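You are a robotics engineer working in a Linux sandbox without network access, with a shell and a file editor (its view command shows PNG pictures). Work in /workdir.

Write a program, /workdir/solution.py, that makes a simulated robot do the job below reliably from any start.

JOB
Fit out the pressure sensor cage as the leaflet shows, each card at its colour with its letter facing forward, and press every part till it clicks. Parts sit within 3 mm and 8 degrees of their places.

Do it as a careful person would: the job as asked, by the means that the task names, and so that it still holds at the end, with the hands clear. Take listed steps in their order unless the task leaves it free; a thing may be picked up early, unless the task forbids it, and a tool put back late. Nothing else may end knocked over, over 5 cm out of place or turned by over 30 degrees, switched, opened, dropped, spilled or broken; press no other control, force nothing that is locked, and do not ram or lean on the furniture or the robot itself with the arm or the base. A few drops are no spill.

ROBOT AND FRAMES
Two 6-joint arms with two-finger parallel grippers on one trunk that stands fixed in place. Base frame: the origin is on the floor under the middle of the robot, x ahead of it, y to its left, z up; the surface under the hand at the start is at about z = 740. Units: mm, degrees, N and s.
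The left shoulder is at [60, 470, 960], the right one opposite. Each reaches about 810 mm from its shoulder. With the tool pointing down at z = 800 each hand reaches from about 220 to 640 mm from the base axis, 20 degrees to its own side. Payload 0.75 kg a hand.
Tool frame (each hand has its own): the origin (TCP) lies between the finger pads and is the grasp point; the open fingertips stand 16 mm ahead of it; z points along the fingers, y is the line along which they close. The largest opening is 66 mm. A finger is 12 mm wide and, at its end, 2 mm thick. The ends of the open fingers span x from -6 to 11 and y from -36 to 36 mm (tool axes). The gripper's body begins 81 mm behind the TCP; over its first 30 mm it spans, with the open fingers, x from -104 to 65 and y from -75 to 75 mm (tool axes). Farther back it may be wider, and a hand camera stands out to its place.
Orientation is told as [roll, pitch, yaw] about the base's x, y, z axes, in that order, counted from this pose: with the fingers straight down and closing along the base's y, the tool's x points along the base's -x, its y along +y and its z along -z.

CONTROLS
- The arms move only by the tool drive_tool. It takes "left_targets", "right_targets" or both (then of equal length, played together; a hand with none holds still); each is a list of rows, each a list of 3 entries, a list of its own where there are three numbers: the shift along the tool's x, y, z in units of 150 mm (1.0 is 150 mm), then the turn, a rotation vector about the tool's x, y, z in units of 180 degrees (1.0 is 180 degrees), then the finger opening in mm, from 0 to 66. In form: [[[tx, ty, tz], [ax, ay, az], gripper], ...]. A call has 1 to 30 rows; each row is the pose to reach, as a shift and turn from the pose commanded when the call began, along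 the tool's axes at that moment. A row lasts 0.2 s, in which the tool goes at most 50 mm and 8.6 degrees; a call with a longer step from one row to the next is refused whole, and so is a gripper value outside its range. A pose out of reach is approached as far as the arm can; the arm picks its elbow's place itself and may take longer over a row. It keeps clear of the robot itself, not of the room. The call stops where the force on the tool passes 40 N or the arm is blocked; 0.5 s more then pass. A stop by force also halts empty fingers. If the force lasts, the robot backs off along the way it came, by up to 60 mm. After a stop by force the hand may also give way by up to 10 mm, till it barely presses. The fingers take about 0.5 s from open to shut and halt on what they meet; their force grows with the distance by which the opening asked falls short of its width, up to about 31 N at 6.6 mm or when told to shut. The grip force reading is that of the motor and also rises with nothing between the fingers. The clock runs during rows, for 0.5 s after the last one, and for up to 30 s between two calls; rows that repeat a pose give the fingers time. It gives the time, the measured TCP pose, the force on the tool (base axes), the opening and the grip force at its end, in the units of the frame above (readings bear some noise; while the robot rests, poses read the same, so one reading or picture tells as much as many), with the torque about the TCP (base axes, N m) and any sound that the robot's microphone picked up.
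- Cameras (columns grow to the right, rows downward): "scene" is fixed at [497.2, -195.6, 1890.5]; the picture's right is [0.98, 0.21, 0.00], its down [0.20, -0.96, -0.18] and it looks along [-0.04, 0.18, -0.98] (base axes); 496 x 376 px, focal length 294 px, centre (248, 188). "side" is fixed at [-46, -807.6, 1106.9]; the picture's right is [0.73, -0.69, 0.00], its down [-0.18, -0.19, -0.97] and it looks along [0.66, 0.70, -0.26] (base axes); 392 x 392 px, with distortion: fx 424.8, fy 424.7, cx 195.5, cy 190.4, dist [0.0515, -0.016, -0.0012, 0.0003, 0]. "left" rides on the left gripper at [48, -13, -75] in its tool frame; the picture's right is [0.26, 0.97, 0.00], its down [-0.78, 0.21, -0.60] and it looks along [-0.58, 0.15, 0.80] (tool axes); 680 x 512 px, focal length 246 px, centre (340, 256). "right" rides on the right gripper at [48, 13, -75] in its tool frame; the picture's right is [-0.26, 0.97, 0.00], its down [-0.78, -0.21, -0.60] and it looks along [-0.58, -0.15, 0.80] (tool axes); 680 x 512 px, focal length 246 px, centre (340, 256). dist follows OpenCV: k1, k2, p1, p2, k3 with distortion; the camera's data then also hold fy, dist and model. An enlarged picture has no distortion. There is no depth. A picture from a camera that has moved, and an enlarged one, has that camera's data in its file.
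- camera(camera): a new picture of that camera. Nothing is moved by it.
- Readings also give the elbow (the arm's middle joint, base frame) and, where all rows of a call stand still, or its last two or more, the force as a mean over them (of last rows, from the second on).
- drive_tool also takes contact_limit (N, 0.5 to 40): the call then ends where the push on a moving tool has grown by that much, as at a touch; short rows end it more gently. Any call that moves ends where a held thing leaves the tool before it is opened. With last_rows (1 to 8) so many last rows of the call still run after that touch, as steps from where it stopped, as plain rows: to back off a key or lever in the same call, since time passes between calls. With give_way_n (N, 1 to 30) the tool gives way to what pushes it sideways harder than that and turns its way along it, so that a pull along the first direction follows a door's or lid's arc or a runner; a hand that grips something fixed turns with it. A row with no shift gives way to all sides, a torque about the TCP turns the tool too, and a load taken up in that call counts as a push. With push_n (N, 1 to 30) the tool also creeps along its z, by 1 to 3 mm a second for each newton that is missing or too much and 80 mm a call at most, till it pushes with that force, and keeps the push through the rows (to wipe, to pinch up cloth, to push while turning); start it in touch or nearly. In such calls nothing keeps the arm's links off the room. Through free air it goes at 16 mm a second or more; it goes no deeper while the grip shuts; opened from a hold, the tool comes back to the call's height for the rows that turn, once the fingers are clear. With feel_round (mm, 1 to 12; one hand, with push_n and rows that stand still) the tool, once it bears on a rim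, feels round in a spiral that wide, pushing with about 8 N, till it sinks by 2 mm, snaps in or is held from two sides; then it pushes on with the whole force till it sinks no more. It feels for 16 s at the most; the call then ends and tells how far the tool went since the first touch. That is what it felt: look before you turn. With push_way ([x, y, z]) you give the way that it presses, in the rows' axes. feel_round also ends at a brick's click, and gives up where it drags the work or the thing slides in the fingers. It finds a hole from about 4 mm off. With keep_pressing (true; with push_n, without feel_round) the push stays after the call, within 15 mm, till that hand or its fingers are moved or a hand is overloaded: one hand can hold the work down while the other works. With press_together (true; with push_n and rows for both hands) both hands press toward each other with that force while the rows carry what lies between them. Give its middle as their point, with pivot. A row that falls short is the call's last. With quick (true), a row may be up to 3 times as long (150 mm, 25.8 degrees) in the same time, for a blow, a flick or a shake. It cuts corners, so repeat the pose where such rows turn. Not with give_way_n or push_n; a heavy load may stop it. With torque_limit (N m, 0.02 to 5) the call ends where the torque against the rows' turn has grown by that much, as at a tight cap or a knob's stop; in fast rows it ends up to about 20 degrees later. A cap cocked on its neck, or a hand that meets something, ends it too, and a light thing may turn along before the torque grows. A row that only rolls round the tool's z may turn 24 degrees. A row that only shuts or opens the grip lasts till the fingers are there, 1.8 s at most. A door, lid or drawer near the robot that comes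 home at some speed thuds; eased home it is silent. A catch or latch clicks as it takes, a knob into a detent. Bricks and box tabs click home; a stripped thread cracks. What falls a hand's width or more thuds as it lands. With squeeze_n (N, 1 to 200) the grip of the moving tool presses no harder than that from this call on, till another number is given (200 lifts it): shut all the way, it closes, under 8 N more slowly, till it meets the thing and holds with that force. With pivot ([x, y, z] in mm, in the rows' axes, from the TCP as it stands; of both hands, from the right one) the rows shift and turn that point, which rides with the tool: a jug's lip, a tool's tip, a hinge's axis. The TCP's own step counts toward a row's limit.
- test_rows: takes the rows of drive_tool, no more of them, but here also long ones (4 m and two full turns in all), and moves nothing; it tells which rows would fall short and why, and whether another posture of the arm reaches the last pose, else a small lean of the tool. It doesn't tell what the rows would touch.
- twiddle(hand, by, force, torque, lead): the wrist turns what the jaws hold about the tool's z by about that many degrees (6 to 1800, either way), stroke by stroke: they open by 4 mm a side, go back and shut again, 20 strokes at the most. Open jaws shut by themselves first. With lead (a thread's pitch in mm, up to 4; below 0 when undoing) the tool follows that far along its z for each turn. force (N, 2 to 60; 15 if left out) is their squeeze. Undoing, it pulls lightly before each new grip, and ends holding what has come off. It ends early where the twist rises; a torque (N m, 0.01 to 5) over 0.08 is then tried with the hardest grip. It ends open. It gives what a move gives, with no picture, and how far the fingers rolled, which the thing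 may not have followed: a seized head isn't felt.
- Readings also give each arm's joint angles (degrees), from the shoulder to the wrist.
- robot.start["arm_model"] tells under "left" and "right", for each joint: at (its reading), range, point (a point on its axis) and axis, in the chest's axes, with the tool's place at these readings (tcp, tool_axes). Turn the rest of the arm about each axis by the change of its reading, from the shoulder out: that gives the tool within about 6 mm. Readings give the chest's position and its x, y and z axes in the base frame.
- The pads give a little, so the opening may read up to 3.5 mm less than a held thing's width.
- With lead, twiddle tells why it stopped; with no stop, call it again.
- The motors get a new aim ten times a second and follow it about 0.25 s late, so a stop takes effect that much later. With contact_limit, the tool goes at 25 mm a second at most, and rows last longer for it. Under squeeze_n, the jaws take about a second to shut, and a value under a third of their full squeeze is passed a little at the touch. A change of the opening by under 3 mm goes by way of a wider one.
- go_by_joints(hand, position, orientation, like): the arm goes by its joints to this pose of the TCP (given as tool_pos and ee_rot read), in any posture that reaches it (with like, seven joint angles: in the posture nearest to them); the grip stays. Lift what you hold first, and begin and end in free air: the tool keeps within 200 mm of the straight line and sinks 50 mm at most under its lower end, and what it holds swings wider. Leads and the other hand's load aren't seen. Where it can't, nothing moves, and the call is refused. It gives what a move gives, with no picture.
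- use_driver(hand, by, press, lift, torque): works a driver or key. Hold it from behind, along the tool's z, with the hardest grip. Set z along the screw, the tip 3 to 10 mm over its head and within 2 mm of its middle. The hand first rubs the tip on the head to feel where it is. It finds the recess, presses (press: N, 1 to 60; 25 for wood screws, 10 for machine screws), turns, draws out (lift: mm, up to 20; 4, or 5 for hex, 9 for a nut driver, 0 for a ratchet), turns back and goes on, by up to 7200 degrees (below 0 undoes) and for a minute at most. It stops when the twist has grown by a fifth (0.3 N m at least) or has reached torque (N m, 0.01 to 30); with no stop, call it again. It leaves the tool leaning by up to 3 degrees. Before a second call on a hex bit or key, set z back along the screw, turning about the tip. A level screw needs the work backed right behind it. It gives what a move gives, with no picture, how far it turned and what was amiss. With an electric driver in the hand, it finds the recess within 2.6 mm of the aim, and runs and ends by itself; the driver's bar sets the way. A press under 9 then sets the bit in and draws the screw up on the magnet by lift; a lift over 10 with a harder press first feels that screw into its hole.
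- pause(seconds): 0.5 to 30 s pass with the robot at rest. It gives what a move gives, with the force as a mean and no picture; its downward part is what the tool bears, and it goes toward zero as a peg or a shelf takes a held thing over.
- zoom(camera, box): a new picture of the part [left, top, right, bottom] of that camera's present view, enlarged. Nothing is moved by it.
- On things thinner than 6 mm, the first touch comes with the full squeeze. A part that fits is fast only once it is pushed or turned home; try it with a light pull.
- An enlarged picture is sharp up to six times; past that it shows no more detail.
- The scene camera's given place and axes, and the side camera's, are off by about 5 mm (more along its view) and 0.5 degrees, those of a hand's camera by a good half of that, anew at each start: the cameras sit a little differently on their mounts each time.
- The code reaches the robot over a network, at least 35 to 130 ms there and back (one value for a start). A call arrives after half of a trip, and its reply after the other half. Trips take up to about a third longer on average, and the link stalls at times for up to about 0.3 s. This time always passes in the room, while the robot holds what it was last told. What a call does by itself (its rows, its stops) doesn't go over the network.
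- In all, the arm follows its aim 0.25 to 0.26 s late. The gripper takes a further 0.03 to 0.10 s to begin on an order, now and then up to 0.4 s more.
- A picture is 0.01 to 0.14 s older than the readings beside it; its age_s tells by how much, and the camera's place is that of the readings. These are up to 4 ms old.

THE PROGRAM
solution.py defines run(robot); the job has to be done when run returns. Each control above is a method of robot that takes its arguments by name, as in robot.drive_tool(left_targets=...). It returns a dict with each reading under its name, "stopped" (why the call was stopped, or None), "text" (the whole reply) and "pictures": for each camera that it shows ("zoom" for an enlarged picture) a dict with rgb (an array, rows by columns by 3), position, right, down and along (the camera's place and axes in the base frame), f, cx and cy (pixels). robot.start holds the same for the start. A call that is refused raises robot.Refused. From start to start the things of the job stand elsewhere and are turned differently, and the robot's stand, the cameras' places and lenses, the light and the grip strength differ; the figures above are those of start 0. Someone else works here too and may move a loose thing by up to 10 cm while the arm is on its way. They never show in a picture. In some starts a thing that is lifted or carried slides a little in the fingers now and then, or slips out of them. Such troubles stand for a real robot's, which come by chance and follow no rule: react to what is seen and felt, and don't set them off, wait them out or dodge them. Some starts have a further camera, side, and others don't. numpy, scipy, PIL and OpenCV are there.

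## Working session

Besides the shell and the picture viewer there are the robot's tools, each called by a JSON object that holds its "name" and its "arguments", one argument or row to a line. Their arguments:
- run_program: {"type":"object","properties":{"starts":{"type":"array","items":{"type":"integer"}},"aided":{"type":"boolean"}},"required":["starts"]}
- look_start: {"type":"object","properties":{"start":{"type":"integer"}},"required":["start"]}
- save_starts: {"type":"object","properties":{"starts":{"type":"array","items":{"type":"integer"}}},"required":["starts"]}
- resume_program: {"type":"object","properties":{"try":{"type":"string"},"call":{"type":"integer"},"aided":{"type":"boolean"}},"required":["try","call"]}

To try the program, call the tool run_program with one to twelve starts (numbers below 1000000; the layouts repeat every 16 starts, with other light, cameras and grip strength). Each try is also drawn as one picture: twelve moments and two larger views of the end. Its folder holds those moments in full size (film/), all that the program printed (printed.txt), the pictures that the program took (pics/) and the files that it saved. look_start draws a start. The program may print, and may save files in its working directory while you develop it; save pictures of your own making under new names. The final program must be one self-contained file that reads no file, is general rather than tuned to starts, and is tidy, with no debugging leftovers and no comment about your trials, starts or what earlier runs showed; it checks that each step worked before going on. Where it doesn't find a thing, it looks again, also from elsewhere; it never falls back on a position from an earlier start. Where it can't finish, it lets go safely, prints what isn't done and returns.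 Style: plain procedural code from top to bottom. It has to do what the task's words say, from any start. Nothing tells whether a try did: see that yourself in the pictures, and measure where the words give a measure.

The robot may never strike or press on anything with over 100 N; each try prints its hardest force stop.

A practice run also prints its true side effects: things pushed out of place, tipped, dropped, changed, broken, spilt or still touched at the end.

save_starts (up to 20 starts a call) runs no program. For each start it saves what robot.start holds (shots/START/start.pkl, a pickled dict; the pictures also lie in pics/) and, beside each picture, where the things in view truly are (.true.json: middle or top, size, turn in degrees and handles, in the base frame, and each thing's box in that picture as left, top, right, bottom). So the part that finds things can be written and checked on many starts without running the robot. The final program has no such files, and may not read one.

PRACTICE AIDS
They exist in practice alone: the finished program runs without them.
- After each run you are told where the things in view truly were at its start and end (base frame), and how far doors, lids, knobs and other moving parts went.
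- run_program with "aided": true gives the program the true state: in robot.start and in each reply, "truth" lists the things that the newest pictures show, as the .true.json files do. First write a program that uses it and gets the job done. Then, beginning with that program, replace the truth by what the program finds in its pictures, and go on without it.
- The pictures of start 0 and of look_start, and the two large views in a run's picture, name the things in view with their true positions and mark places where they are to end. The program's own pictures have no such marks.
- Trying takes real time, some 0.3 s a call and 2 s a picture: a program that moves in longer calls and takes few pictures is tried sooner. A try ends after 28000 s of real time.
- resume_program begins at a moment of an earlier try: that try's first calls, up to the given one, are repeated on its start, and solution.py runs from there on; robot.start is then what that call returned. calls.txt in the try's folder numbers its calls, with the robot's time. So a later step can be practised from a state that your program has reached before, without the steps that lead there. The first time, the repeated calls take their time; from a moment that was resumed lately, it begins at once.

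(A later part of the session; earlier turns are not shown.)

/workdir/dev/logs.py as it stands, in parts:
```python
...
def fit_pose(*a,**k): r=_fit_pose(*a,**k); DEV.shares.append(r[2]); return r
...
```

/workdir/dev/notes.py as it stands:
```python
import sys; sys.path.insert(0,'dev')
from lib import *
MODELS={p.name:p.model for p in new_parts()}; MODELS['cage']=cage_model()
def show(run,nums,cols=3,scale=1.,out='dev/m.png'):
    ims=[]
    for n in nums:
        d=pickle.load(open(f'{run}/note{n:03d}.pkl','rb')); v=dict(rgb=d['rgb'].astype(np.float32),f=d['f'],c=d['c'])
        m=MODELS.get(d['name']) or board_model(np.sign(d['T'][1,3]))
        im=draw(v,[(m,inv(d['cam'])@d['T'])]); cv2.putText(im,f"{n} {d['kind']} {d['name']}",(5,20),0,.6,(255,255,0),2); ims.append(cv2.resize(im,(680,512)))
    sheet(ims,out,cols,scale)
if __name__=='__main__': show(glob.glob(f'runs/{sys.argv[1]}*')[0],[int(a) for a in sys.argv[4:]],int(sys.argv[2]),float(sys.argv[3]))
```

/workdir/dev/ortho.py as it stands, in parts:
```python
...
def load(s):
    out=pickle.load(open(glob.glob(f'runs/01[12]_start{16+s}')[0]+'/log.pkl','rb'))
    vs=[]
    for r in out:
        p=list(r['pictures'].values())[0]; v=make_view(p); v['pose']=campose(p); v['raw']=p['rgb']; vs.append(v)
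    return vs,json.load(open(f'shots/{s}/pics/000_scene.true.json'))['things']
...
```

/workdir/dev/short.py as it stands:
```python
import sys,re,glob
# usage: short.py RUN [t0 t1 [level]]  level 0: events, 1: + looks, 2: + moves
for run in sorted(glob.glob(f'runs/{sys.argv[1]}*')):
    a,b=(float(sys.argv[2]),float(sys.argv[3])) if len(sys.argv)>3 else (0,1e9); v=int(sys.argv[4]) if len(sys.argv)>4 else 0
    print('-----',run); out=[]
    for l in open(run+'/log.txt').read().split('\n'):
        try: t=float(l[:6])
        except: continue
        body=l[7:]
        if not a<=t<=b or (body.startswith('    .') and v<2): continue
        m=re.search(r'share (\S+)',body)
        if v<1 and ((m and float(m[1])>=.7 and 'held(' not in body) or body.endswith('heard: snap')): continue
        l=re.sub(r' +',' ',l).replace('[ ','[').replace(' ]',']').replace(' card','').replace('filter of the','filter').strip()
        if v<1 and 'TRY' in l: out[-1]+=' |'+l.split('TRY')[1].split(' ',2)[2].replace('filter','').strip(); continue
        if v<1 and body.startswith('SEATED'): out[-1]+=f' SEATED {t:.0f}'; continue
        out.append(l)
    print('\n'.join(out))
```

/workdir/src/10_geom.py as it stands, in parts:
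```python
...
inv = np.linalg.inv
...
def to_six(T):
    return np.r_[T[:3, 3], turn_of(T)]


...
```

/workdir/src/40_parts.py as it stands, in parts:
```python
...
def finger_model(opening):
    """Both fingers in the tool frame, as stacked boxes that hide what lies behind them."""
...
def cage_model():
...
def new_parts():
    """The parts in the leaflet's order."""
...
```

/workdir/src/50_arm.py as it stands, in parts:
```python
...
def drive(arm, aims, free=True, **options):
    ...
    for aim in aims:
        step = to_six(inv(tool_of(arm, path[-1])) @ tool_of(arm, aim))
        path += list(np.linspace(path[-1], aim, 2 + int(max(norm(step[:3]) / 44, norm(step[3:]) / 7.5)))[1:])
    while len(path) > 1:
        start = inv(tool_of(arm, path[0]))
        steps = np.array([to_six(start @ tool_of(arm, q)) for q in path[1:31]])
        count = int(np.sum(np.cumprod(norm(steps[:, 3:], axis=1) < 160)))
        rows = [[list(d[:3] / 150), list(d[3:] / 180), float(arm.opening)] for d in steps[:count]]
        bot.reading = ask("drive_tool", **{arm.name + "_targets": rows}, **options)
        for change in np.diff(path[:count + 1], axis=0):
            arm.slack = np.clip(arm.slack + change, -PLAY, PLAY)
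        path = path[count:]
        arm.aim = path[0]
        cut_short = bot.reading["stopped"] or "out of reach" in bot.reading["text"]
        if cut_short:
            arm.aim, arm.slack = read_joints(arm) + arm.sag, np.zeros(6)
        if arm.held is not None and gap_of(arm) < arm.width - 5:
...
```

```bash
cd /workdir && python dev/short.py 018_start8 480 750 2 | grep -A1 "heard" | grep -v "^--" | cut -c1-110 | sed 's/drive_tool //'; python dev/short.py 018_start3 478 489 2 | cut -c1-120 | tail -12;  python dev/short.py 018_start8 480 750 1 | grep "look lock" | cut -c1-130
```

```text
483.6 ! heard: snap
484.7 . r push/press_home 2 [306.3 37.2 810.3] F [3.1 2.5 9.3] w 25.2 miss [-0.85 -1.28 -10.17 -0.02]
485.7 ! heard: pop
486.7 . r set_opening/let_go 2 [305.2 34.8 805.6] F [-0.3 -0.4 2.7] w 32.2
515.8 ! heard: snap
516.8 . r push/press_home 2 [306.4 37.2 811.1] F [3.5 4.5 4.7] w 25.3 miss [-0.69 -1.31 -10.25 -0.22]
517.8 ! heard: pop
519.0 . r set_opening/let_go 2 [305.7 36. 809.6] F [-0.1 1. 1.] w 31.9
540.9 ! heard: snap
544.0 . r rub/rub 12 [306.8 37.1 810.5] F [1.3 0.2 -3.4] w 25.1 miss [-1.17 -0.74 -9.96 -0.09]
546.8 ! heard: pop
548.2 . r move/back_off 4 [297.5 33.3 843.6] F [0.4 1.3 -0.9] w 32.2
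571.6 ! heard: snap
572.7 . r push/press_home 2 [306.3 37.5 811.4] F [1.6 2.5 8.7] w 25.2 miss [-0.9 -0.91 -10.69 0.18]
573.7 ! heard: pop
574.9 . r set_opening/let_go 2 [305.6 35.6 808.2] F [0.2 0.1 0.4] w 32.0
599.1 ! heard: snap
600.8 . l set_opening/grip 4 [307. 37.3 812.] F [-0.2 0.7 3.2] w 25.4
600.8 ! heard: pop
602.0 . l move/take 3 [305.3 40.8 829.9] F [-0.8 0.1 -2.6] w 25.4
614.2 ! heard: snap
615.2 . l push/press_home 2 [306.6 37.4 812.] F [1.6 -1.8 9.1] w 25.4 miss [0.7 0.8 -10.31 -0.26]
617.4 ! heard: pop
618.9 . l move/back_off 4 [296.4 40.2 850.5] F [0.6 -0.3 -1.8] w 32.2
640.6 ! heard: snap
642.3 . r set_opening/grip 4 [306. 37.1 809.4] F [-0.8 1.1 5.3] w 25.2
642.3 ! heard: pop
643.5 . r move/take 3 [304.1 34.3 825.9] F [0.3 1. -2.3] w 25.2
655.2 ! heard: snap
656.2 . r push/press_home 2 [305.8 36.8 809.2] F [1.5 0.9 4.6] w 25.2 miss [-0.92 -1.08 -10.75 -0.06]
658.4 ! heard: pop
659.9 . r move/back_off 4 [292.5 36.5 849.4] F [0.3 -0.1 -2.1] w 32.3
681.4 ! heard: snap
683.0 . l set_opening/grip 4 [306. 37.2 812.1] F [-0.9 1.5 4.3] w 25.1
683.0 ! heard: pop
684.2 . l move/take 3 [304.6 40.1 829.5] F [-0.5 0.5 -1.5] w 25.1
694.9 ! heard: snap
695.9 . l push/press_home 2 [305.3 37.3 811.9] F [5.8 -8.8 8.7] w 25.1 miss [0.49 1.02 -10.58 0.02]
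698.2 ! heard: pop
699.6 . l move/back_off 4 [294.9 42. 851.3] F [0.1 1.1 -2.1] w 32.1
740.7 ! heard: snap
741.7 . r push/press_home 2 [305.8 36.8 811.1] F [1.9 3.4 9.2] w 25.2 miss [-1.07 -0.85 -10.32 -0.2]
481.4 . r nudge/enter 1 [307.6 50.6 823.8] F [1.6 5.3 -1.9] w 25.0 miss [0.38 0.28 2.51 -0.09]
482.3 . r dip/enter 1 [308.4 49.7 821.] F [0.1 -1.8 2.4] w 25.0 miss [-0.05 -0.92 -0.34 0.02]
483.1 . r dip/enter 1 [308.6 49. 816.7] F [-1.7 -0.1 0.5] w 25.0 miss [-0.69 -1.42 -4.59 -0.1]
483.1 TRY lock b IN [-0.7 -1.4 -4.6]
483.1 ! drive_tool heard: snap
484.0 . r push/press_home 2 [308.7 49.1 811.1] F [1.6 4.3 2.7] w 25.0 miss [-0.54 -1.46 -10.18 -0.08]
485.0 . r push/check_seat 2 [308.9 49.3 810.6] F [0.5 1.1 5.2] w 25.0
486.8 . r set_opening/let_go 2 [309. 49.3 810.6] F [0. 0.6 1.] w 32.2
488.1 . r move/back_off 4 [305.2 46. 847.4] F [0.3 0.4 -0.9] w 32.2
488.1 #64 look cage share 0.78 moved [0.2 0. -0.3 -0. 0.7 -0.2] at [329.5 49.6 740.2] up 1.0
488.1 #65 look lock bar share 0.91 moved [0.1 -0.2 1.3 0.3 0.3 0.2] at [312.5 49. 781.2] up 1.0
488.1 SEATED lock bar
488.1 #61 look lock bar share 0.84 moved [-0.4 -0.5 2. 0.2 -0.2 0.1] at [310.8 36.5 781.2] up 1.0
492.5 #62 look lock bar share 0.90 moved [0.2 0.2 0.3 0.1 0. -0.] at [311. 36.7 781.6] up 1.0
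520.4 #68 look lock bar share 0.87 moved [-0.2 -0.5 2.3 0.2 -0.1 0.2] at [310.9 36.6 781.4] up 1.0
524.4 #69 look lock bar share 0.86 moved [-0.1 0.3 -0.1 0.1 0. 0.1] at [310.8 36.9 781.3] up 1.0
548.2 #75 look lock bar share 0.94 moved [-0.3 -0.7 1.7 0.2 -0.2 0.3] at [310.7 36.3 780.9] up 1.0
552.1 #76 look lock bar share 0.87 moved [0.3 0.4 0.6 -0. 0. 0.1] at [311. 36.8 781.4] up 1.0
576.3 #82 look lock bar share 0.90 moved [-0.1 -0.7 1.2 0.2 -0.2 0.2] at [310.8 36. 780.2] up 1.0
594.2 #83 look lock bar share 0.79 moved [-0.1 0.4 1.2 0. 0.2 -0.3] at [310.7 36.4 781.4] up 1.0
618.9 #89 look lock bar share 0.77 moved [-1.4 1.3 0.4 0.2 1.8 -0.2] at [309.2 38.6 781.] up 1.0
636.4 #90 look lock bar share 0.78 moved [1.4 -0.9 -0.7 -0.3 -2.3 0.3] at [310.6 37.7 780.3] up 1.0
659.9 #96 look lock bar share 0.96 moved [-0.1 -0.7 1. 0.1 -0.2 0.1] at [310.1 36. 780.1] up 1.0
678.0 #97 look lock bar share 0.82 moved [-0.3 0.5 1.4 0.1 0.4 -0.3] at [309.8 36.5 781.5] up 1.0
699.6 #103 look lock bar share 0.81 moved [-0.1 0.6 2. 0.1 -0.2 -0.3] at [309.6 37.7 782.4] up 1.0
717.5 #104 look lock bar share 0.91 moved [0.5 -0.7 -1. -0.2 -0.3 0.2] at [310.1 37.1 781.3] up 1.0
745.4 #110 look lock bar share 0.93 moved [-0.2 -0.2 0.7 0.2 -0.1 -0.] at [309.8 36.6 779.8] up 1.0
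```

```bash
cd /workdir && cat > dev/heights.py <<'E'
import sys; sys.path.insert(0,'dev')
from lib import *
P={p.name:p for p in new_parts()}; C=cage_model()
def go(run,n,names):
    d=pickle.load(open(f'runs/{run}/note{n:03d}.pkl','rb')); v=dict(rgb=d['rgb'].astype(np.float32),f=d['f'],c=d['c']); B=inv(d['cam'])
    cage=d['things']['cage']; out=[]
    for k in names:
        p=P[k]; T=B@cage@p.seat
        oth=[(C,B@cage)]+[(P[o].model,B@cage@P[o].seat) for o in names if o!=k]+[(finger_model(32),d['covers'][0][1])]
        T2,_,s,c=fit_pose([v],p.model,T,T,np.diag([.3,.3,3,.3,.3,.5])**2,2,oth); e=to_six(inv(T)@T2)
        out.append(f'{k[:5]} {s:.2f} z{e[2]:+.1f}')
    print(run,n,d['name'],' | '.join(out))
names=['red card','yellow card','green card','blue card','black card','lock bar']
for n in (60,88,109): go('018_start8',n,names)
for n in (57,59): go('018_start8',n,names[:5])
E
python dev/heights.py; python dev/notes.py 018_start8 3 .75 58 59 60 61 89 110
```

```text
018_start8 60 cage red c 0.82 z+0.6 | yello 0.83 z+1.1 | green 0.91 z+0.2 | blue  0.75 z+0.1 | black 0.71 z+0.5 | lock  0.82 z+2.4
018_start8 88 cage red c 0.67 z+0.7 | yello 0.95 z+0.8 | green 0.80 z+0.5 | blue  0.76 z+0.8 | black 0.86 z+1.2 | lock  0.83 z+1.1
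018_start8 109 cage red c 0.79 z+0.6 | yello 0.83 z+1.1 | green 0.79 z+0.3 | blue  0.70 z+0.5 | black 0.75 z+1.1 | lock  0.85 z+1.4
018_start8 57 cage red c 0.75 z+0.6 | yello 0.75 z+2.1 | green 0.55 z+0.2 | blue  0.37 z+2.0 | black 0.59 z-0.3
018_start8 59 cage red c 0.76 z+0.5 | yello 0.77 z+1.5 | green 0.60 z+1.2 | blue  0.40 z+2.0 | black 0.45 z-0.3
```

View /workdir/dev/m.png

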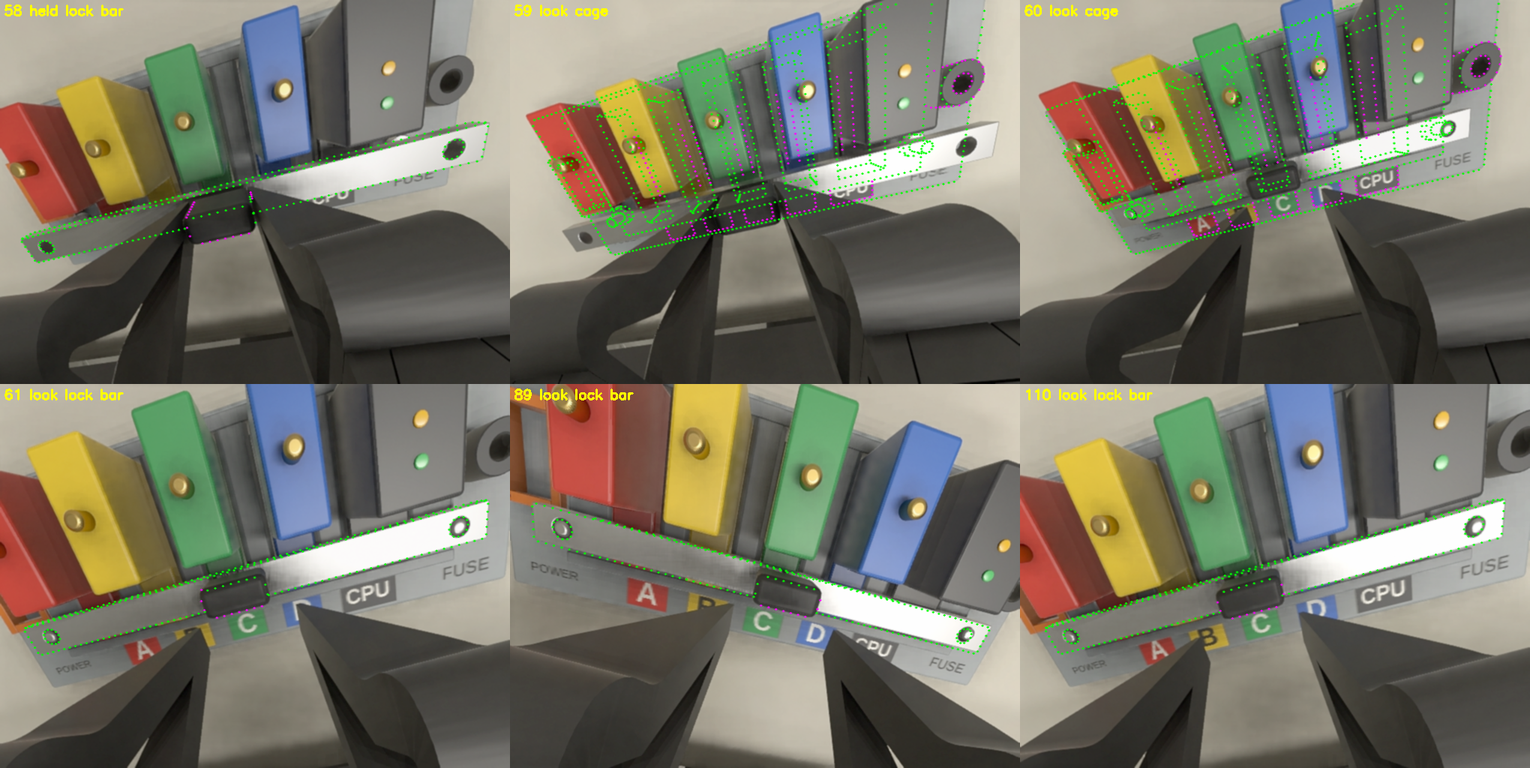

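```bash
cd /workdir && wc -l src/*.py && cat src/10_geom.py src/20_model.py
```

```text
   67 src/10_geom.py
  145 src/20_model.py
  143 src/30_vision.py
  191 src/40_parts.py
  219 src/50_arm.py
   78 src/55_room.py
  168 src/60_look.py
  206 src/65_find.py
  104 src/70_plan.py
  145 src/80_handle.py
  144 src/85_fit.py
   86 src/88_cage.py
   69 src/90_job.py
 1765 total
import re
from functools import lru_cache
from itertools import groupby, product
from types import SimpleNamespace

import cv2
import numpy as np
from scipy.optimize import least_squares
from scipy.spatial.transform import Rotation

# ---------------------------------------------------------------- poses
# A pose is a 4 x 4 matrix; lengths are in mm and angles in degrees.

X, Y, Z = np.eye(3)
DOWN = np.diag([-1.0, 1.0, -1.0])  # tool axes with the fingers straight down
inv = np.linalg.inv
norm = np.linalg.norm


def unit(v):
    v = np.asarray(v, float)
    return v / np.maximum(norm(v, axis=-1, keepdims=True), 1e-9)


def turn(vector):
    return Rotation.from_rotvec(vector, degrees=True).as_matrix()


def turn_of(R):
    return Rotation.from_matrix(R[:3, :3]).as_rotvec(degrees=True)


def pose(p=(0, 0, 0), R=None):
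    T = np.eye(4)
    T[:3, 3] = p
    if R is not None:
        T[:3, :3] = R
    return T


def flat_pose(x, y, z, yaw=0.0):
    return pose((x, y, z), turn(Z * yaw))


def yaw_of(T):
    return np.degrees(np.arctan2(T[1, 0], T[0, 0]))


def apply(T, points):
    return np.asarray(points, float) @ T[:3, :3].T + T[:3, 3]


def from_six(d):
    return pose(d[:3], turn(d[3:6]))


def to_six(T):
    return np.r_[T[:3, 3], turn_of(T)]


def angle_between(a, b):
    return np.degrees(np.arccos(np.clip(np.sum(unit(a) * unit(b), -1), -1, 1)))


def wrap(angle, period=360.0):
    return (angle + period / 2) % period - period / 2


# ---------------------------------------------------------------- shape models
# A model holds solids (for hiding) and sample points on its edges (for fitting).
# Each sample is a row: point, tangent, the two faces' normals, rounding, hue, weight.

PLAIN = np.zeros(3)


def hue_of(rgb):
    v = np.log(np.asarray(rgb, float) + 25)
    return unit(v - v.mean())


def edge_rows(points, tangent, n1, n2, rounding=0.0, hue=PLAIN, weight=1.0):
    count = len(points)
    parts = [points, tangent, n1, n2, [rounding], hue, [weight]]
    return np.hstack([np.broadcast_to(np.asarray(a, float), (count, np.shape(a)[-1])) for a in parts])


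def line_rows(a, b, n1, n2, spacing, **look):
    a, b = np.asarray(a, float), np.asarray(b, float)
    count = max(2, int(round(norm(b - a) / spacing)))
    t = (np.arange(count)[:, None] + 0.5) / count
    return edge_rows(a + t * (b - a), unit(b - a), n1, n2, **look)


def ring_rows(x, y, z, radius, up, spacing, flat=False, **look):
    a = np.linspace(0, 2 * np.pi, max(12, int(2 * np.pi * radius / spacing)), endpoint=False)
    out = np.stack([np.cos(a), np.sin(a), 0 * a], 1)
    rounding = look.get("rounding", 0.0)
    points = [x, y, z - up * rounding] + (radius - rounding) * out
    return edge_rows(points, np.cross(Z, out), up * Z, out * (1e-3 if flat else 1), **look)


def new_model(spacing):
    return {"spacing": spacing, "boxes": [], "tubes": [], "rows": [], "marks": []}


def add_box(model, xs, ys, zs, rounding=0.0, edges=True, **look):
    lo, hi = np.sort(np.array([xs, ys, zs], float), 1).T
    model["boxes"].append((lo, hi, rounding))
    for k in range(3 if edges else 0):
        i, j = (k + 1) % 3, (k + 2) % 3
        for si in (-1, 1):
            for sj in (-1, 1):
                a, b = lo + rounding, hi - rounding
                a[i] = b[i] = b[i] if si > 0 else a[i]
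                a[j] = b[j] = b[j] if sj > 0 else a[j]
                n1, n2 = si * np.eye(3)[i], sj * np.eye(3)[j]
                model["rows"].append(line_rows(a, b, n1, n2, model["spacing"], rounding=rounding, **look))


def add_tube(model, x, y, zs, radii, rounding=0.0, **look):
    radii = np.broadcast_to(radii, 2)
    model["tubes"].append((x, y, *zs, *radii, rounding, look))
    for z, radius, up in zip(zs, radii, (-1, 1)):
        model["rows"].append(ring_rows(x, y, z, radius, up, model["spacing"], rounding=rounding, **look))


def add_label(model, centre, u, v, **look):
    """A flat rectangle with half sides u and v that faces along u x v."""
    centre, u, v = (np.asarray(a, float) for a in (centre, u, v))
    face = unit(np.cross(u, v))
    for out, along in ((u, v), (-u, v), (v, u), (-v, u)):
        ends = centre + out - along, centre + out + along
        model["marks"].append(line_rows(*ends, face, 1e-3 * unit(out), model["spacing"], **look))


def add_spot(model, x, y, z, radius, up=1, **look):
    model["marks"].append(ring_rows(x, y, z, radius, up, model["spacing"], flat=True, **look))


def distances(model, points):
    """How far each point is from the model's solids (below 0 inside them)."""
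    nearest = np.full(len(points), np.inf)
    excesses = [np.maximum(lo - points, points - hi) for lo, hi, _ in model["boxes"]]
    for x, y, z0, z1, r0, r1, _, _ in model["tubes"]:
        z = points[:, 2]
        radial = norm(points[:, :2] - (x, y), axis=1) - np.interp(z, (z0, z1), (r0, r1))
        excesses.append(np.c_[radial, np.maximum(z0 - z, z - z1)])
    for excess in excesses:
        nearest = np.minimum(nearest, norm(np.maximum(excess, 0), axis=1) + np.minimum(excess.max(1), 0))
    return nearest


def finish_model(model):
    """Drops the edges that are buried or lie flush with a neighbour."""
    rows = np.vstack(model["rows"])
    n1, n2 = rows[:, 6:9], rows[:, 9:12]
    corner = rows[:, :3] + rows[:, 12:13] * (n1 + n2)
    filled = sum(distances(model, corner + 0.3 * (a * n1 + b * n2)) < 0 for a in (-1, 1) for b in (-1, 1))
    model["rows"] = np.vstack([rows[(filled <= 1) | (filled == 3)]] + model["marks"])
    model["corners"] = corner
    extremes = np.vstack([corner] + [box[:2] for box in model["boxes"]])
    model["bounds"], model["radius"] = np.array([extremes.min(0), extremes.max(0)]), norm(extremes, axis=1).max()
    return model


def hidden_by(model, points, eye):
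    """Which points the model's solids hide from the eye (all in the model's frame)."""
    ray = eye - points
    ray[np.abs(ray) < 1e-9] = 1e-9
    hit = np.zeros(len(points), bool)
    for lo, hi, rounding in model["boxes"]:
        slack = 0.12 + 0.32 * rounding
        a, b = (lo + slack - points) / ray, (hi - slack - points) / ray
        hit |= np.maximum(np.minimum(a, b).max(1), 0) < np.minimum(np.maximum(a, b).min(1), 1)
    for x, y, z0, z1, r0, r1, rounding, _ in model["tubes"]:
        slack = 0.12 + 0.32 * rounding
        a, b = (z0 + slack - points[:, 2]) / ray[:, 2], (z1 - slack - points[:, 2]) / ray[:, 2]
        first, last = np.maximum(np.minimum(a, b), 0), np.minimum(np.maximum(a, b), 1)
        start, way = points[:, :2] - (x, y), ray[:, :2]
        t = np.clip(-np.sum(start * way, 1) / np.sum(way * way, 1), first, last)
        hit |= (first < last) & (norm(start + t[:, None] * way, axis=1) < min(r0, r1) - slack)
    return hit


def outline(model, eye):
    """The edges that face the eye: points, outward directions, hues and weights."""
    rows = [model["rows"]]
    for x, y, z0, z1, r0, r1, rounding, look in model["tubes"]:
        to_eye = eye[:2] - (x, y)
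        slope = (r1 - r0) / (z1 - z0)
        cosine = (r0 + slope * (eye[2] - z0)) / max(norm(to_eye), 1e-6)
        for side in (-1, 1) if abs(cosine) < 0.95 else ():
            a = np.arctan2(to_eye[1], to_eye[0]) + side * np.arccos(cosine)
            out = np.array([np.cos(a), np.sin(a), 0])
            ends = [x, y, z0 + rounding] + r0 * out, [x, y, z1 - rounding] + r1 * out
            rows.append(line_rows(*ends, unit(eye - ends[0]), out, model["spacing"], **look))
    rows = np.vstack(rows)
    points, tangent, n1, n2 = (rows[:, k:k + 3] for k in (0, 3, 6, 9))
    view = unit(eye - points)
    face1, face2 = np.sum(n1 * view, 1), np.sum(n2 * view, 1)
    flat = norm(n2, axis=1) < 0.5
    crease = (np.minimum(face1, face2) > 0.02) & ~flat
    out = unit(np.cross(tangent, view))
    out *= np.where(np.sum(out * np.where(flat[:, None], n2, n1 + n2), 1) < 0, -1, 1)[:, None]
    points = points + rows[:, 12:13] * np.where(crease[:, None], unit(n1 + n2), out)
    hue = np.where(crease[:, None], 0, rows[:, 13:16])
    weight = rows[:, 16] * np.where(crease, 0.6 / (1 + rows[:, 12]), 1)
    seen = np.where(flat, face1 > 0.15, np.maximum(face1, face2) > 0.05)
    seen &= (np.abs(np.sum(tangent * view, 1)) < 0.97) & (weight > 0)
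    seen[seen] = ~hidden_by(model, points[seen] + 0.3 * view[seen], eye)
    return points[seen], out[seen], hue[seen], weight[seen]
```

```bash
cd /workdir && cat src/50_arm.py src/55_room.py
```

```text
# ---------------------------------------------------------------- the arms
# Joint angles here are: heading, shoulder, elbow, forearm roll, wrist pitch, wrist roll.

bot = SimpleNamespace()  # the robot, its last reading, its arms and the things on the table
TABLE = 740.0
FLANGE = np.array([-Z, Y, X]).T
MOUNT = {"left": pose((48, -13, -75), turn((-31.1826, -23.9766, 72.4309))),
         "right": pose((48, 13, -75), turn((-25.6908, -33.3787, 100.7848)))}
LENS = {"f": 246.3, "size": np.array([680, 512])}


class Trouble(Exception):
    """A step went wrong in a way that a new look and a new try may mend."""


def ask(control, **arguments):
    """Calls one of the robot's controls and counts the latches that were heard to take or to let go."""
    try:
        reply = getattr(bot.robot, control)(**arguments)
    except bot.robot.Refused as refusal:
        raise Trouble(f"{control} was refused: {refusal}") from None
    heard = " ".join(re.findall("heard:.*", reply["text"]))
    bot.latches += len(re.findall("snap|click", heard)) - heard.count("pop")
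    return reply


def about(axis, angle):
    c, s = np.cos(np.radians(angle)), np.sin(np.radians(angle))
    i, j = (axis + 1) % 3, (axis + 2) % 3
    R = np.eye(3)
    R[i, i], R[i, j], R[j, i], R[j, j] = c, -s, s, c
    return R


def chain(arm, q):
    """The tool's pose at these joint angles, and a point and the direction of each joint's axis."""
    R, p, points, axes = np.eye(3), arm.shoulder, [], []
    for axis, angle, length in zip((2, 1, 1, 0, 1, 0), q, arm.links):
        points.append(p)
        axes.append(R[:, axis])
        R = R @ about(axis, angle)
        p = p + length * R[:, 0]
    return pose(p, R @ FLANGE), np.array(points), np.array(axes)


def tool_of(arm, q):
    return chain(arm, q)[0]


def joints_of(arm, T):
    _, upper, fore, _, _, hand = arm.links
    d = T[:3, 3] - hand * T[:3, 2] - arm.shoulder
    elbow = np.arccos(np.clip((d @ d - upper ** 2 - fore ** 2) / (2 * upper * fore), -1, 1))
    lift = -np.arcsin(d[2] / norm(d)) - np.arctan2(fore * np.sin(elbow), upper + fore * np.cos(elbow))
    q = np.degrees([np.arctan2(d[1], d[0]), lift, elbow])
    W = (about(2, q[0]) @ about(1, q[1] + q[2])).T @ T[:3, :3] @ FLANGE.T
    wrist = np.arctan2(W[1, 0], -W[2, 0]), np.arccos(np.clip(W[0, 0], -1, 1)), np.arctan2(W[0, 1], W[0, 2])
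    return np.r_[q, np.degrees(wrist)]


def jacobian(arm, q, point):
    """Shift of the point (mm) and turn of the tool (degrees) for a degree of each joint."""
    _, points, axes = chain(arm, q)
    return np.c_[np.radians(np.cross(axes, point - points)), axes].T


def new_arm(name, start):
    spec = start["arm_model"][name]
    points = np.array(spec["point"] + [spec["tcp"]])[[1, 3, 5, 7]]
    upper, fore, hand = norm(np.diff(points, axis=0), axis=1)
    chest = pose(start["chest position"], np.transpose(start["chest axes"]))
    arm = SimpleNamespace(name=name, shoulder=apply(chest, points[0]), links=(0, upper, fore, 0, 0, hand),
                          mount=MOUNT[name], error=np.zeros(18), sights=[], sag=SAG.copy(), slack=np.zeros(6),
                          opening=66.0, held=None, hold=None, width=0.0, origin=None)
    arm.aim = read_joints(arm)
    return arm


def sensed(arm, key):
    return np.array(bot.reading[f"{arm.name}_{key}"])


def gap_of(arm):
    return float(sensed(arm, "gripper_width"))


def read_joints(arm):
    R = Rotation.from_euler("xyz", sensed(arm, "ee_rot"), degrees=True).as_matrix() @ DOWN
    return joints_of(arm, pose(sensed(arm, "tool_pos"), R))


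def true_tool(arm, q, error=None):
    """Where the tool really is at these readings; the error holds joint, shoulder and tool offsets."""
    joints, base, tool = np.reshape(arm.error if error is None else error, (3, 6))
    return pose(arm.shoulder) @ from_six(base) @ pose(-arm.shoulder) @ tool_of(arm, q + joints) @ from_six(tool)


def joints_for(arm, T):
    joints, base, tool = arm.error.reshape(3, 6)
    back = pose(arm.shoulder) @ inv(from_six(base)) @ pose(-arm.shoulder)
    return joints_of(arm, back @ T @ inv(from_six(tool))) - joints


def tool_pose(arm):
    return true_tool(arm, read_joints(arm))


# ---------------------------------------------------------------- moving
# A joint's aim leads the joint by its sag, which is learnt, and by the slack taken up in its dead band.

PLAY = np.array([0.24, 0.6, 0.2, 0.08, 0.12, 0.18])  # half of each dead band
SAG = np.array([0.0, -0.6, -0.2, 0.0, 0.0, 0.0])
STIFFNESS = np.array([1.0, 4.0, 2.6, 1.0, 1.15, 0.2])  # N m for a degree


def drive(arm, aims, free=True, **options):
    """Runs the joints' aims as rows and tells whether all of them ran.

    With free, nothing should hold the hand back, so that the sag can be read from where it ends.
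    """
    path = [arm.aim]
    for aim in aims:
        step = to_six(inv(tool_of(arm, path[-1])) @ tool_of(arm, aim))
        path += list(np.linspace(path[-1], aim, 2 + int(max(norm(step[:3]) / 44, norm(step[3:]) / 7.5)))[1:])
    while len(path) > 1:
        start = inv(tool_of(arm, path[0]))
        steps = np.array([to_six(start @ tool_of(arm, q)) for q in path[1:31]])
        count = int(np.sum(np.cumprod(norm(steps[:, 3:], axis=1) < 160)))
        rows = [[list(d[:3] / 150), list(d[3:] / 180), float(arm.opening)] for d in steps[:count]]
        bot.reading = ask("drive_tool", **{arm.name + "_targets": rows}, **options)
        for change in np.diff(path[:count + 1], axis=0):
            arm.slack = np.clip(arm.slack + change, -PLAY, PLAY)
        path = path[count:]
        arm.aim = path[0]
        cut_short = bot.reading["stopped"] or "out of reach" in bot.reading["text"]
        if cut_short:
            arm.aim, arm.slack = read_joints(arm) + arm.sag, np.zeros(6)
        if arm.held is not None and gap_of(arm) < arm.width - 5:
            raise Trouble(f"the {arm.held.name} slipped")
        if free and bot.reading["stopped"]:
            raise Trouble(f"the {arm.name} hand was stopped on its way")
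        if cut_short:
            return False
    if free:
        arm.sag += 0.8 * (arm.aim - read_joints(arm) - arm.slack - arm.sag)
    return True


def aim_for(arm, q, change):
    return q + arm.sag + np.clip(change / 0.08, -1, 1) * PLAY


def between(arm, q, goal, part):
    """Joint angles on the way from q to the goal, with the tool on a straight line."""
    start, end = tool_of(arm, q)[:3, 3], tool_of(arm, goal)[:3, 3]
    return joints_of(arm, pose(start + part * (end - start), tool_of(arm, q + part * (goal - q))[:3, :3]))


def move(arm, *poses, speed=190, rest=1, **options):
    """Takes the tool through the poses in straight lines (speed in mm a second)."""
    aims, q = [], read_joints(arm)
    for T in poses:
        goal = joints_for(arm, T)
        length = norm(tool_of(arm, goal)[:3, 3] - tool_of(arm, q)[:3, 3])
        count = int(max(length / (0.2 * speed), np.abs(goal - q).max() / 6.5)) + 1
        way = [q] + [between(arm, q, goal, k / count) for k in range(1, count)] + [goal]
        aims += [aim_for(arm, b, b - a) for a, b in zip(way, way[1:])]
        q = goal
    return drive(arm, aims + aims[-1:] * rest, **options)


def nudge(arm, T, point, **options):
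    """One small step toward the pose, most exact at the point (tool frame)."""
    q, now = read_joints(arm), tool_pose(arm)
    miss = np.r_[apply(T, point) - apply(now, point), turn_of(T @ inv(now))]
    weight = np.array([6, 6, 2.5, 2, 2, 3])
    J = jacobian(arm, q + arm.error[:6], apply(now, point)) * weight[:, None]
    change = np.linalg.solve(J.T @ J + np.diag([3, 3, 3, 1, 1, 1]), J.T @ (miss * weight))
    return drive(arm, [aim_for(arm, q + change, change)], **options)


def miss_of(arm, T, point):
    return apply(tool_pose(arm), point) - apply(T, point)


def settle(arm, T, point, across, height=1.5, tries=6):
    """Nudges till the point is within so many mm of where the pose puts it, across and in height."""
    for _ in range(tries):
        miss = miss_of(arm, T, point)
        if norm(miss[:2]) < across and abs(miss[2]) < height and norm(turn_of(T @ inv(tool_pose(arm)))) < 1.0:
            return True
        if not nudge(arm, T, point):
            break
    return False


def set_opening(arm, opening, rows=2, **options):
    arm.opening = opening
    return drive(arm, [arm.aim] * rows, free=False, **options)


def push(arm, point, force):
    """Leans on the point (tool frame) with a force (N, base axes), each joint by its share."""
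    q = read_joints(arm)
    torque = np.degrees(jacobian(arm, q, apply(tool_of(arm, q), point))[:3].T @ force) / 1000
    return drive(arm, [aim_for(arm, q + torque / STIFFNESS, torque)] * 2, free=False)


def arc_of(arm, point):
    """How the point (tool frame) moves for a degree of the shoulder."""
    return jacobian(arm, read_joints(arm) + arm.error[:6], apply(tool_pose(arm), point))[:3, 1]


def dip(arm, point, depth):
    """Lowers the point by the shoulder alone, along a known arc and with a few newtons at most; gives how far it sank."""
    before, change = apply(tool_pose(arm), point)[2], np.eye(6)[1] * depth / -arc_of(arm, point)[2]
    drive(arm, [aim_for(arm, read_joints(arm) + change, change)], free=False)
    return before - apply(tool_pose(arm), point)[2]


# ---------------------------------------------------------------- room for the hand

PLATFORM = platform_model()
SPAN = 596.0  # the farthest that the wrist is sent from the shoulder


@lru_cache(maxsize=None)
def hand_points(opening):
    """Points on the fingers, the gripper's body and its camera, in the tool frame."""
    points = []
    for back in np.r_[0:36:3.0, 36:98:7.0]:
        for x in np.linspace(-2.5 - 0.365 * min(back, 60), 9 + 0.22 * back, 4 + int(back / 12)):
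            for y in (0.04 * back, min(2 + 0.445 * back, 28)):
                points += [(x, side * (opening / 2 + y), 16 - back) for side in (-1, 1)]
    for xs, ys, zs in (((-104, -30), (-45, 45), (-111, -81)), ((-30, 65), (-75, 75), (-111, -81)),
                       ((30, 66), (-32, 32), (-81, -66)), ((-45, 45), (-45, 45), (-215, -160))):
        for x in np.linspace(*xs, 7):
            points += [(x, y, z) for y in np.linspace(*ys, 9) for z in zs]
    return np.array(points)


def gap_to_things(points, ignored=()):
    """The least distance of the points from the things and from the robot's stand, up to 40 mm."""
    least, low, high = 40.0, points.min(0), points.max(0)
    solids = [(t.model, t.pose) for t in bot.things if t.pose is not None and not any(t is i for i in ignored)]
    for model, T in solids + [(PLATFORM, np.eye(4))]:
        if norm(np.clip(T[:3, 3], low, high) - T[:3, 3]) < model["radius"] + least:
            local = (points - T[:3, 3]) @ T[:3, :3]
            near = local[np.all((local > model["bounds"][0] - least) & (local < model["bounds"][1] + least), 1)]
            least = min(least, distances(model, near).min()) if len(near) else least
    return least


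def room_for(points, ignored=()):
    return min(points[:, 2].min() - TABLE, gap_to_things(points, ignored))


def carried_points(arm):
    """The hand's points and those of what it holds."""
    if arm.held is None:
        return hand_points(round(max(arm.opening, gap_of(arm))))
    return np.vstack([hand_points(round(gap_of(arm))),
                      apply(arm.hold, arm.held.model["corners"][::2])])


def span_of(arm, T):
    return norm(T[..., :3, 3] - arm.links[5] * T[..., :3, 2] - arm.shoulder, axis=-1)


def within_reach(arm, T):
    """Pulls the pose in toward the shoulder where the arm is too short for it."""
    wrist = T[:3, 3] - arm.links[5] * T[:3, 2] - arm.shoulder
    return pose(-unit(wrist) * max(0, norm(wrist) - SPAN)) @ T


def travel(arm, T, **options):
    """Goes to the pose by the lowest arch that keeps the hand and its load clear of everything."""
    points, now = carried_points(arm), tool_pose(arm)
    lowest = [apply(end, points)[:, 2].min() for end in (now, T)]
    for level in TABLE + np.array([0, 25, 45, 65, 90, 115, 140, 170, 210]):
        ends = [pose(Z * max(0, level - low)) @ end for end, low in zip((now, T), lowest)]
        ends = [within_reach(arm, end) if level > low else end for end, low in zip(ends, lowest)]
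        q, goal = (joints_for(arm, end) for end in ends)
        count = 2 + int(norm(ends[0][:3, 3] - ends[1][:3, 3]) / 18 + np.abs(goal - q).max() / 8)
        way = (true_tool(arm, between(arm, q, goal, part)) for part in np.linspace(0, 1, count))
        if all(room_for(apply(place, points), [arm.held]) > 16 for place in way):
            break
    return move(arm, *[end for end, low in zip(ends, lowest) if level > low], T, **options)


def make_way_for(working):
    """Parks each arm but this one beside the stand."""
    for arm in bot.arms:
        home = pose(arm.shoulder * (0, 1.1, 0) + (220, 0, 980), DOWN)
        if arm is not working and norm(tool_pose(arm)[:3, 3] - home[:3, 3]) > 40:
            travel(arm, home, rest=0)
```

```bash
cd /workdir && cat src/85_fit.py src/90_job.py
```

```text
# ---------------------------------------------------------------- fitting a part


def line_up(arm, spin):
    """Brings the held part over its seat, looking at it and at the cage on the way down; gives the seat's pose."""
    part, cage = arm.held, bot.cage
    top = max(corners_of(thing)[:, 2].max() for thing in bot.things if thing is cage or thing.seated)
    high = top + 16 > (cage.pose @ part.seat)[2, 3] + part.depth + 22
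    for _ in range(5):
        seat = cage.pose @ part.seat @ spin
        planned = seat @ inv(arm.hold)
        travel(arm, within_reach(arm, pose(Z * (top + 16 - seat[2, 3] if high else part.depth + 14)) @ planned))
        view = hand_view(arm, np.vstack([corners_of(cage), apply(tool_pose(arm) @ arm.hold, part.model["corners"])]), 14)
        if not look_at_held(arm, view if high else None):
            raise Trouble(f"the {part.name} is not seen between the fingers")
        seen = look_at(arm, cage, view=view)
        locate(cage)
        make_way_for(arm)
        seat = suited(arm, cage.pose @ part.seat @ spin, planned, RELEASE - 3)
        spin = inv(cage.pose @ part.seat) @ seat
        steady = seen and norm((seat @ inv(arm.hold) - planned)[:3, 3]) < 8
        if steady and not high:
            return seat
        high = not steady
    raise Trouble(f"the {part.name} does not come to rest over its seat")


def rub(arm, foot):
    """Slides the foot round on the rim under the light push that it has; the arm gives more across than along itself."""
    q, along = read_joints(arm), unit((tool_pose(arm)[:3, 3] - arm.shoulder) * (1, 1, 0))
    J = jacobian(arm, q, apply(tool_of(arm, q), foot))
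    shifts = [size * (3 * np.cos(a) * along + 6 * np.sin(a) * np.cross(Z, along))
              for size, a in zip(np.r_[np.linspace(0.5, 1, 11), 0], np.arange(12) * np.pi / 3)]
    drive(arm, [arm.aim + np.linalg.lstsq(J, np.r_[shift, 0, 0, 0], rcond=1e-3)[0] for shift in shifts], free=False)


def enter(arm, rim, reach):
    """Dips the held part into its seat; rim is the tool's pose at the first touch. Tells whether it went in."""
    foot = arm.hold[:3, 3]
    arc = arc_of(arm, foot) / arc_of(arm, foot)[2]
    move(arm, pose(3.5 * arc) @ rim, speed=60, rest=0)
    for _ in range(5):
        miss, twist = miss_of(arm, rim, foot), turn_of(tool_pose(arm) @ inv(rim))
        if norm(miss - miss[2] * arc) + abs(np.radians(twist[2])) * reach < 0.8 and 1.8 < miss[2] < 6.5:
            break
        nudge(arm, pose(3.5 * arc) @ rim, foot)
    rubbed = False
    for depth in (5.5, 5, 6, 6):
        sank, height = dip(arm, foot, depth), miss_of(arm, rim, foot)[2]
        if height < -2.8:
            return True
        if sank < 0.7 and height < 2.5:
            if rubbed:
                break
            rub(arm, foot)
            rubbed = True
    return False


def press_home(arm, home, latches):
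    """Presses the part, which has entered its seat, harder and harder till it clicks; tells whether it did."""
    foot = arm.hold[:3, 3]
    home = pose(miss_of(arm, home, foot) * (0.5, 0.5, 0)) @ home
    if miss_of(arm, home, foot)[2] > 8:
        move(arm, pose(4 * Z) @ home, speed=40, free=False)
    for force in range(5, 24, 3):
        if bot.latches > latches or (force > 11 and miss_of(arm, home, foot)[2] > 6):
            break
        push(arm, foot, -force * Z)
    if bot.latches > latches:
        return True
    push(arm, foot, 0 * Z)
    move(arm, pose((arm.held.depth + 4) * Z) @ home, speed=40, free=False)
    return False


def check_seat(arm, part, latches):
    """Lets go of the part that has clicked, under a light push, and sees that it stays."""
    arm.held, part.seated = None, True
    put(part, bot.cage.pose @ part.seat)
    push(arm, arm.hold[:3, 3], -3 * Z)
    let_go(arm, RELEASE)
    seen = look_at(arm, bot.cage) and look_at(arm, part, 8)
    off = norm((part.pose - bot.cage.pose @ part.seat)[:3, 3]) if seen else 0
    part.seated = bot.latches > latches and off < 4


def fit_in(arm, place):
    """Puts the held part into its seat, feeling for it in a widening spiral, and presses it home."""
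    part, latches = arm.held, bot.latches
    reach = 0 if len(part.turns) > 2 else part.model["bounds"][1, :2].max()
    for k in range(16):
        if k % 4 == 0:
            spin = inv(bot.cage.pose @ part.seat) @ place
            place = line_up(arm, pose(R=spin[:3, :3]))
        size = 0.6 * np.sqrt(max(k - 1, 0))
        twist = np.degrees(0.6 * size * np.sin(1.7 * k) / reach) if reach else 0
        home = place @ flat_pose(size * np.cos(2.4 * k), size * np.sin(2.4 * k), 0, twist) @ inv(arm.hold)
        entered = enter(arm, pose(part.depth * place[:3, 2]) @ home, reach) or bot.latches > latches
        if entered and press_home(arm, home, latches):
            return check_seat(arm, part, latches)
    move(arm, pose((part.depth + 14) * Z) @ home, speed=60, free=False)
    raise Trouble(f"the {part.name} does not go in")


def move_aside(part, barred):
    """Takes a loose part to a place that is not barred; tells whether there was a way."""
    step = plan_step(part, bot.work @ part.seat, barred)
    if step is not None:
        stage(step.arm, take(part, step))
    return step is not None


def make_room(part):
    """Takes away the nearest loose part that may keep the fingers from this one."""
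    def near(other, T):
        return distances(part.model, apply(inv(part.pose) @ T, other.model["corners"])).min()

    others = [other for other in bot.parts if other is not part and not other.seated and other.pose is not None]
    for other in sorted(others, key=lambda other: near(other, other.pose)):
        if near(other, other.pose) < 60:
            locate(other)
            if part.pose is None or move_aside(other, lambda other, T: near(other, T) < 90):
                return
    put(part, None)
    raise Trouble(f"there is no way to take the {part.name}")


def advance(part):
    """Makes one move toward the part's seat; tells whether the part is seated."""
    if part.seated:
        return True
    locate(bot.cage)
    locate(part)
    step = plan_step(part, bot.cage.pose @ part.seat)
    if step is None:
        make_room(part)
    elif step.final:
        fit_in(step.arm, take(part, step))
    else:
        stage(step.arm, take(part, step))
    return part.seated


# ---------------------------------------------------------------- the job


def set_up(robot):
    bot.robot, bot.reading = robot, robot.start
    bot.arms = [new_arm(name, robot.start) for name in ("left", "right")]
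    bot.cage, bot.parts = new_thing("cage", cage_model(), "grey"), new_parts()
    bot.boards = [new_thing("parts board", board_model(side), "board", side=side) for side in (1, -1)]
    bot.things = [bot.cage] + bot.boards + bot.parts
    bot.latches, bot.leaflet, bot.vain_looks, bot.home, bot.work = 0, None, [], None, None


def learn_arm(arm, board):
    """Finds how the hand's camera is mounted and how the arm errs; tells whether that worked."""
    if bot.cage.pose is None:
        search(bot.cage)
    if bot.cage.pose is None:
        raise Trouble("the cage is not to be found")
    make_way_for(arm)
    if arm.mount is MOUNT[arm.name] and not measure_mount(arm, bot.robot.start["pictures"][arm.name]):
        measure_mount(arm, ask("camera", camera=arm.name)["pictures"][arm.name])
    if calibrate(arm, board):
        return True
    put(bot.cage, None)
    put(board, None)
    return False


def choose_work_place():
    survey()
    locate(bot.cage)
    bot.work = flat_pose(325, np.clip(0.7 * bot.cage.pose[1, 3], -45, 45), TABLE)
    return True


def free_hands():
    for arm in bot.arms:
        free_hand(arm)
    make_way_for(None)
    return True


def persist(step, *arguments, tries=12):
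    """Repeats the step till it tells that it is done, freeing the hands after any trouble."""
    for _ in range(tries):
        try:
            for arm in bot.arms:
                free_hand(arm)
            if step(*arguments):
                return True
        except Trouble as trouble:
            print(f"Trouble: {trouble}.")
    return False


def run(robot):
    set_up(robot)
    ready = (all(persist(learn_arm, arm, board, tries=4) for arm, board in zip(bot.arms, bot.boards))
             and persist(choose_work_place, tries=3) and persist(draw_cage_near, tries=20))
    for part in bot.parts:
        ready = ready and persist(advance, part)
    back = bot.home is None or persist(push_cage_back, tries=4)
    persist(free_hands, tries=3)
    undone = [f"the {part.name} is not fitted" for part in bot.parts if not part.seated]
    undone += ["a fitted part was heard to come loose"] * (bot.latches < sum(part.seated for part in bot.parts))
    undone += ["the cage is not back where it stood"] * (not back)
    print("Not done: " + "; ".join(undone) + "." if undone else "All parts are fitted and have clicked.")
```

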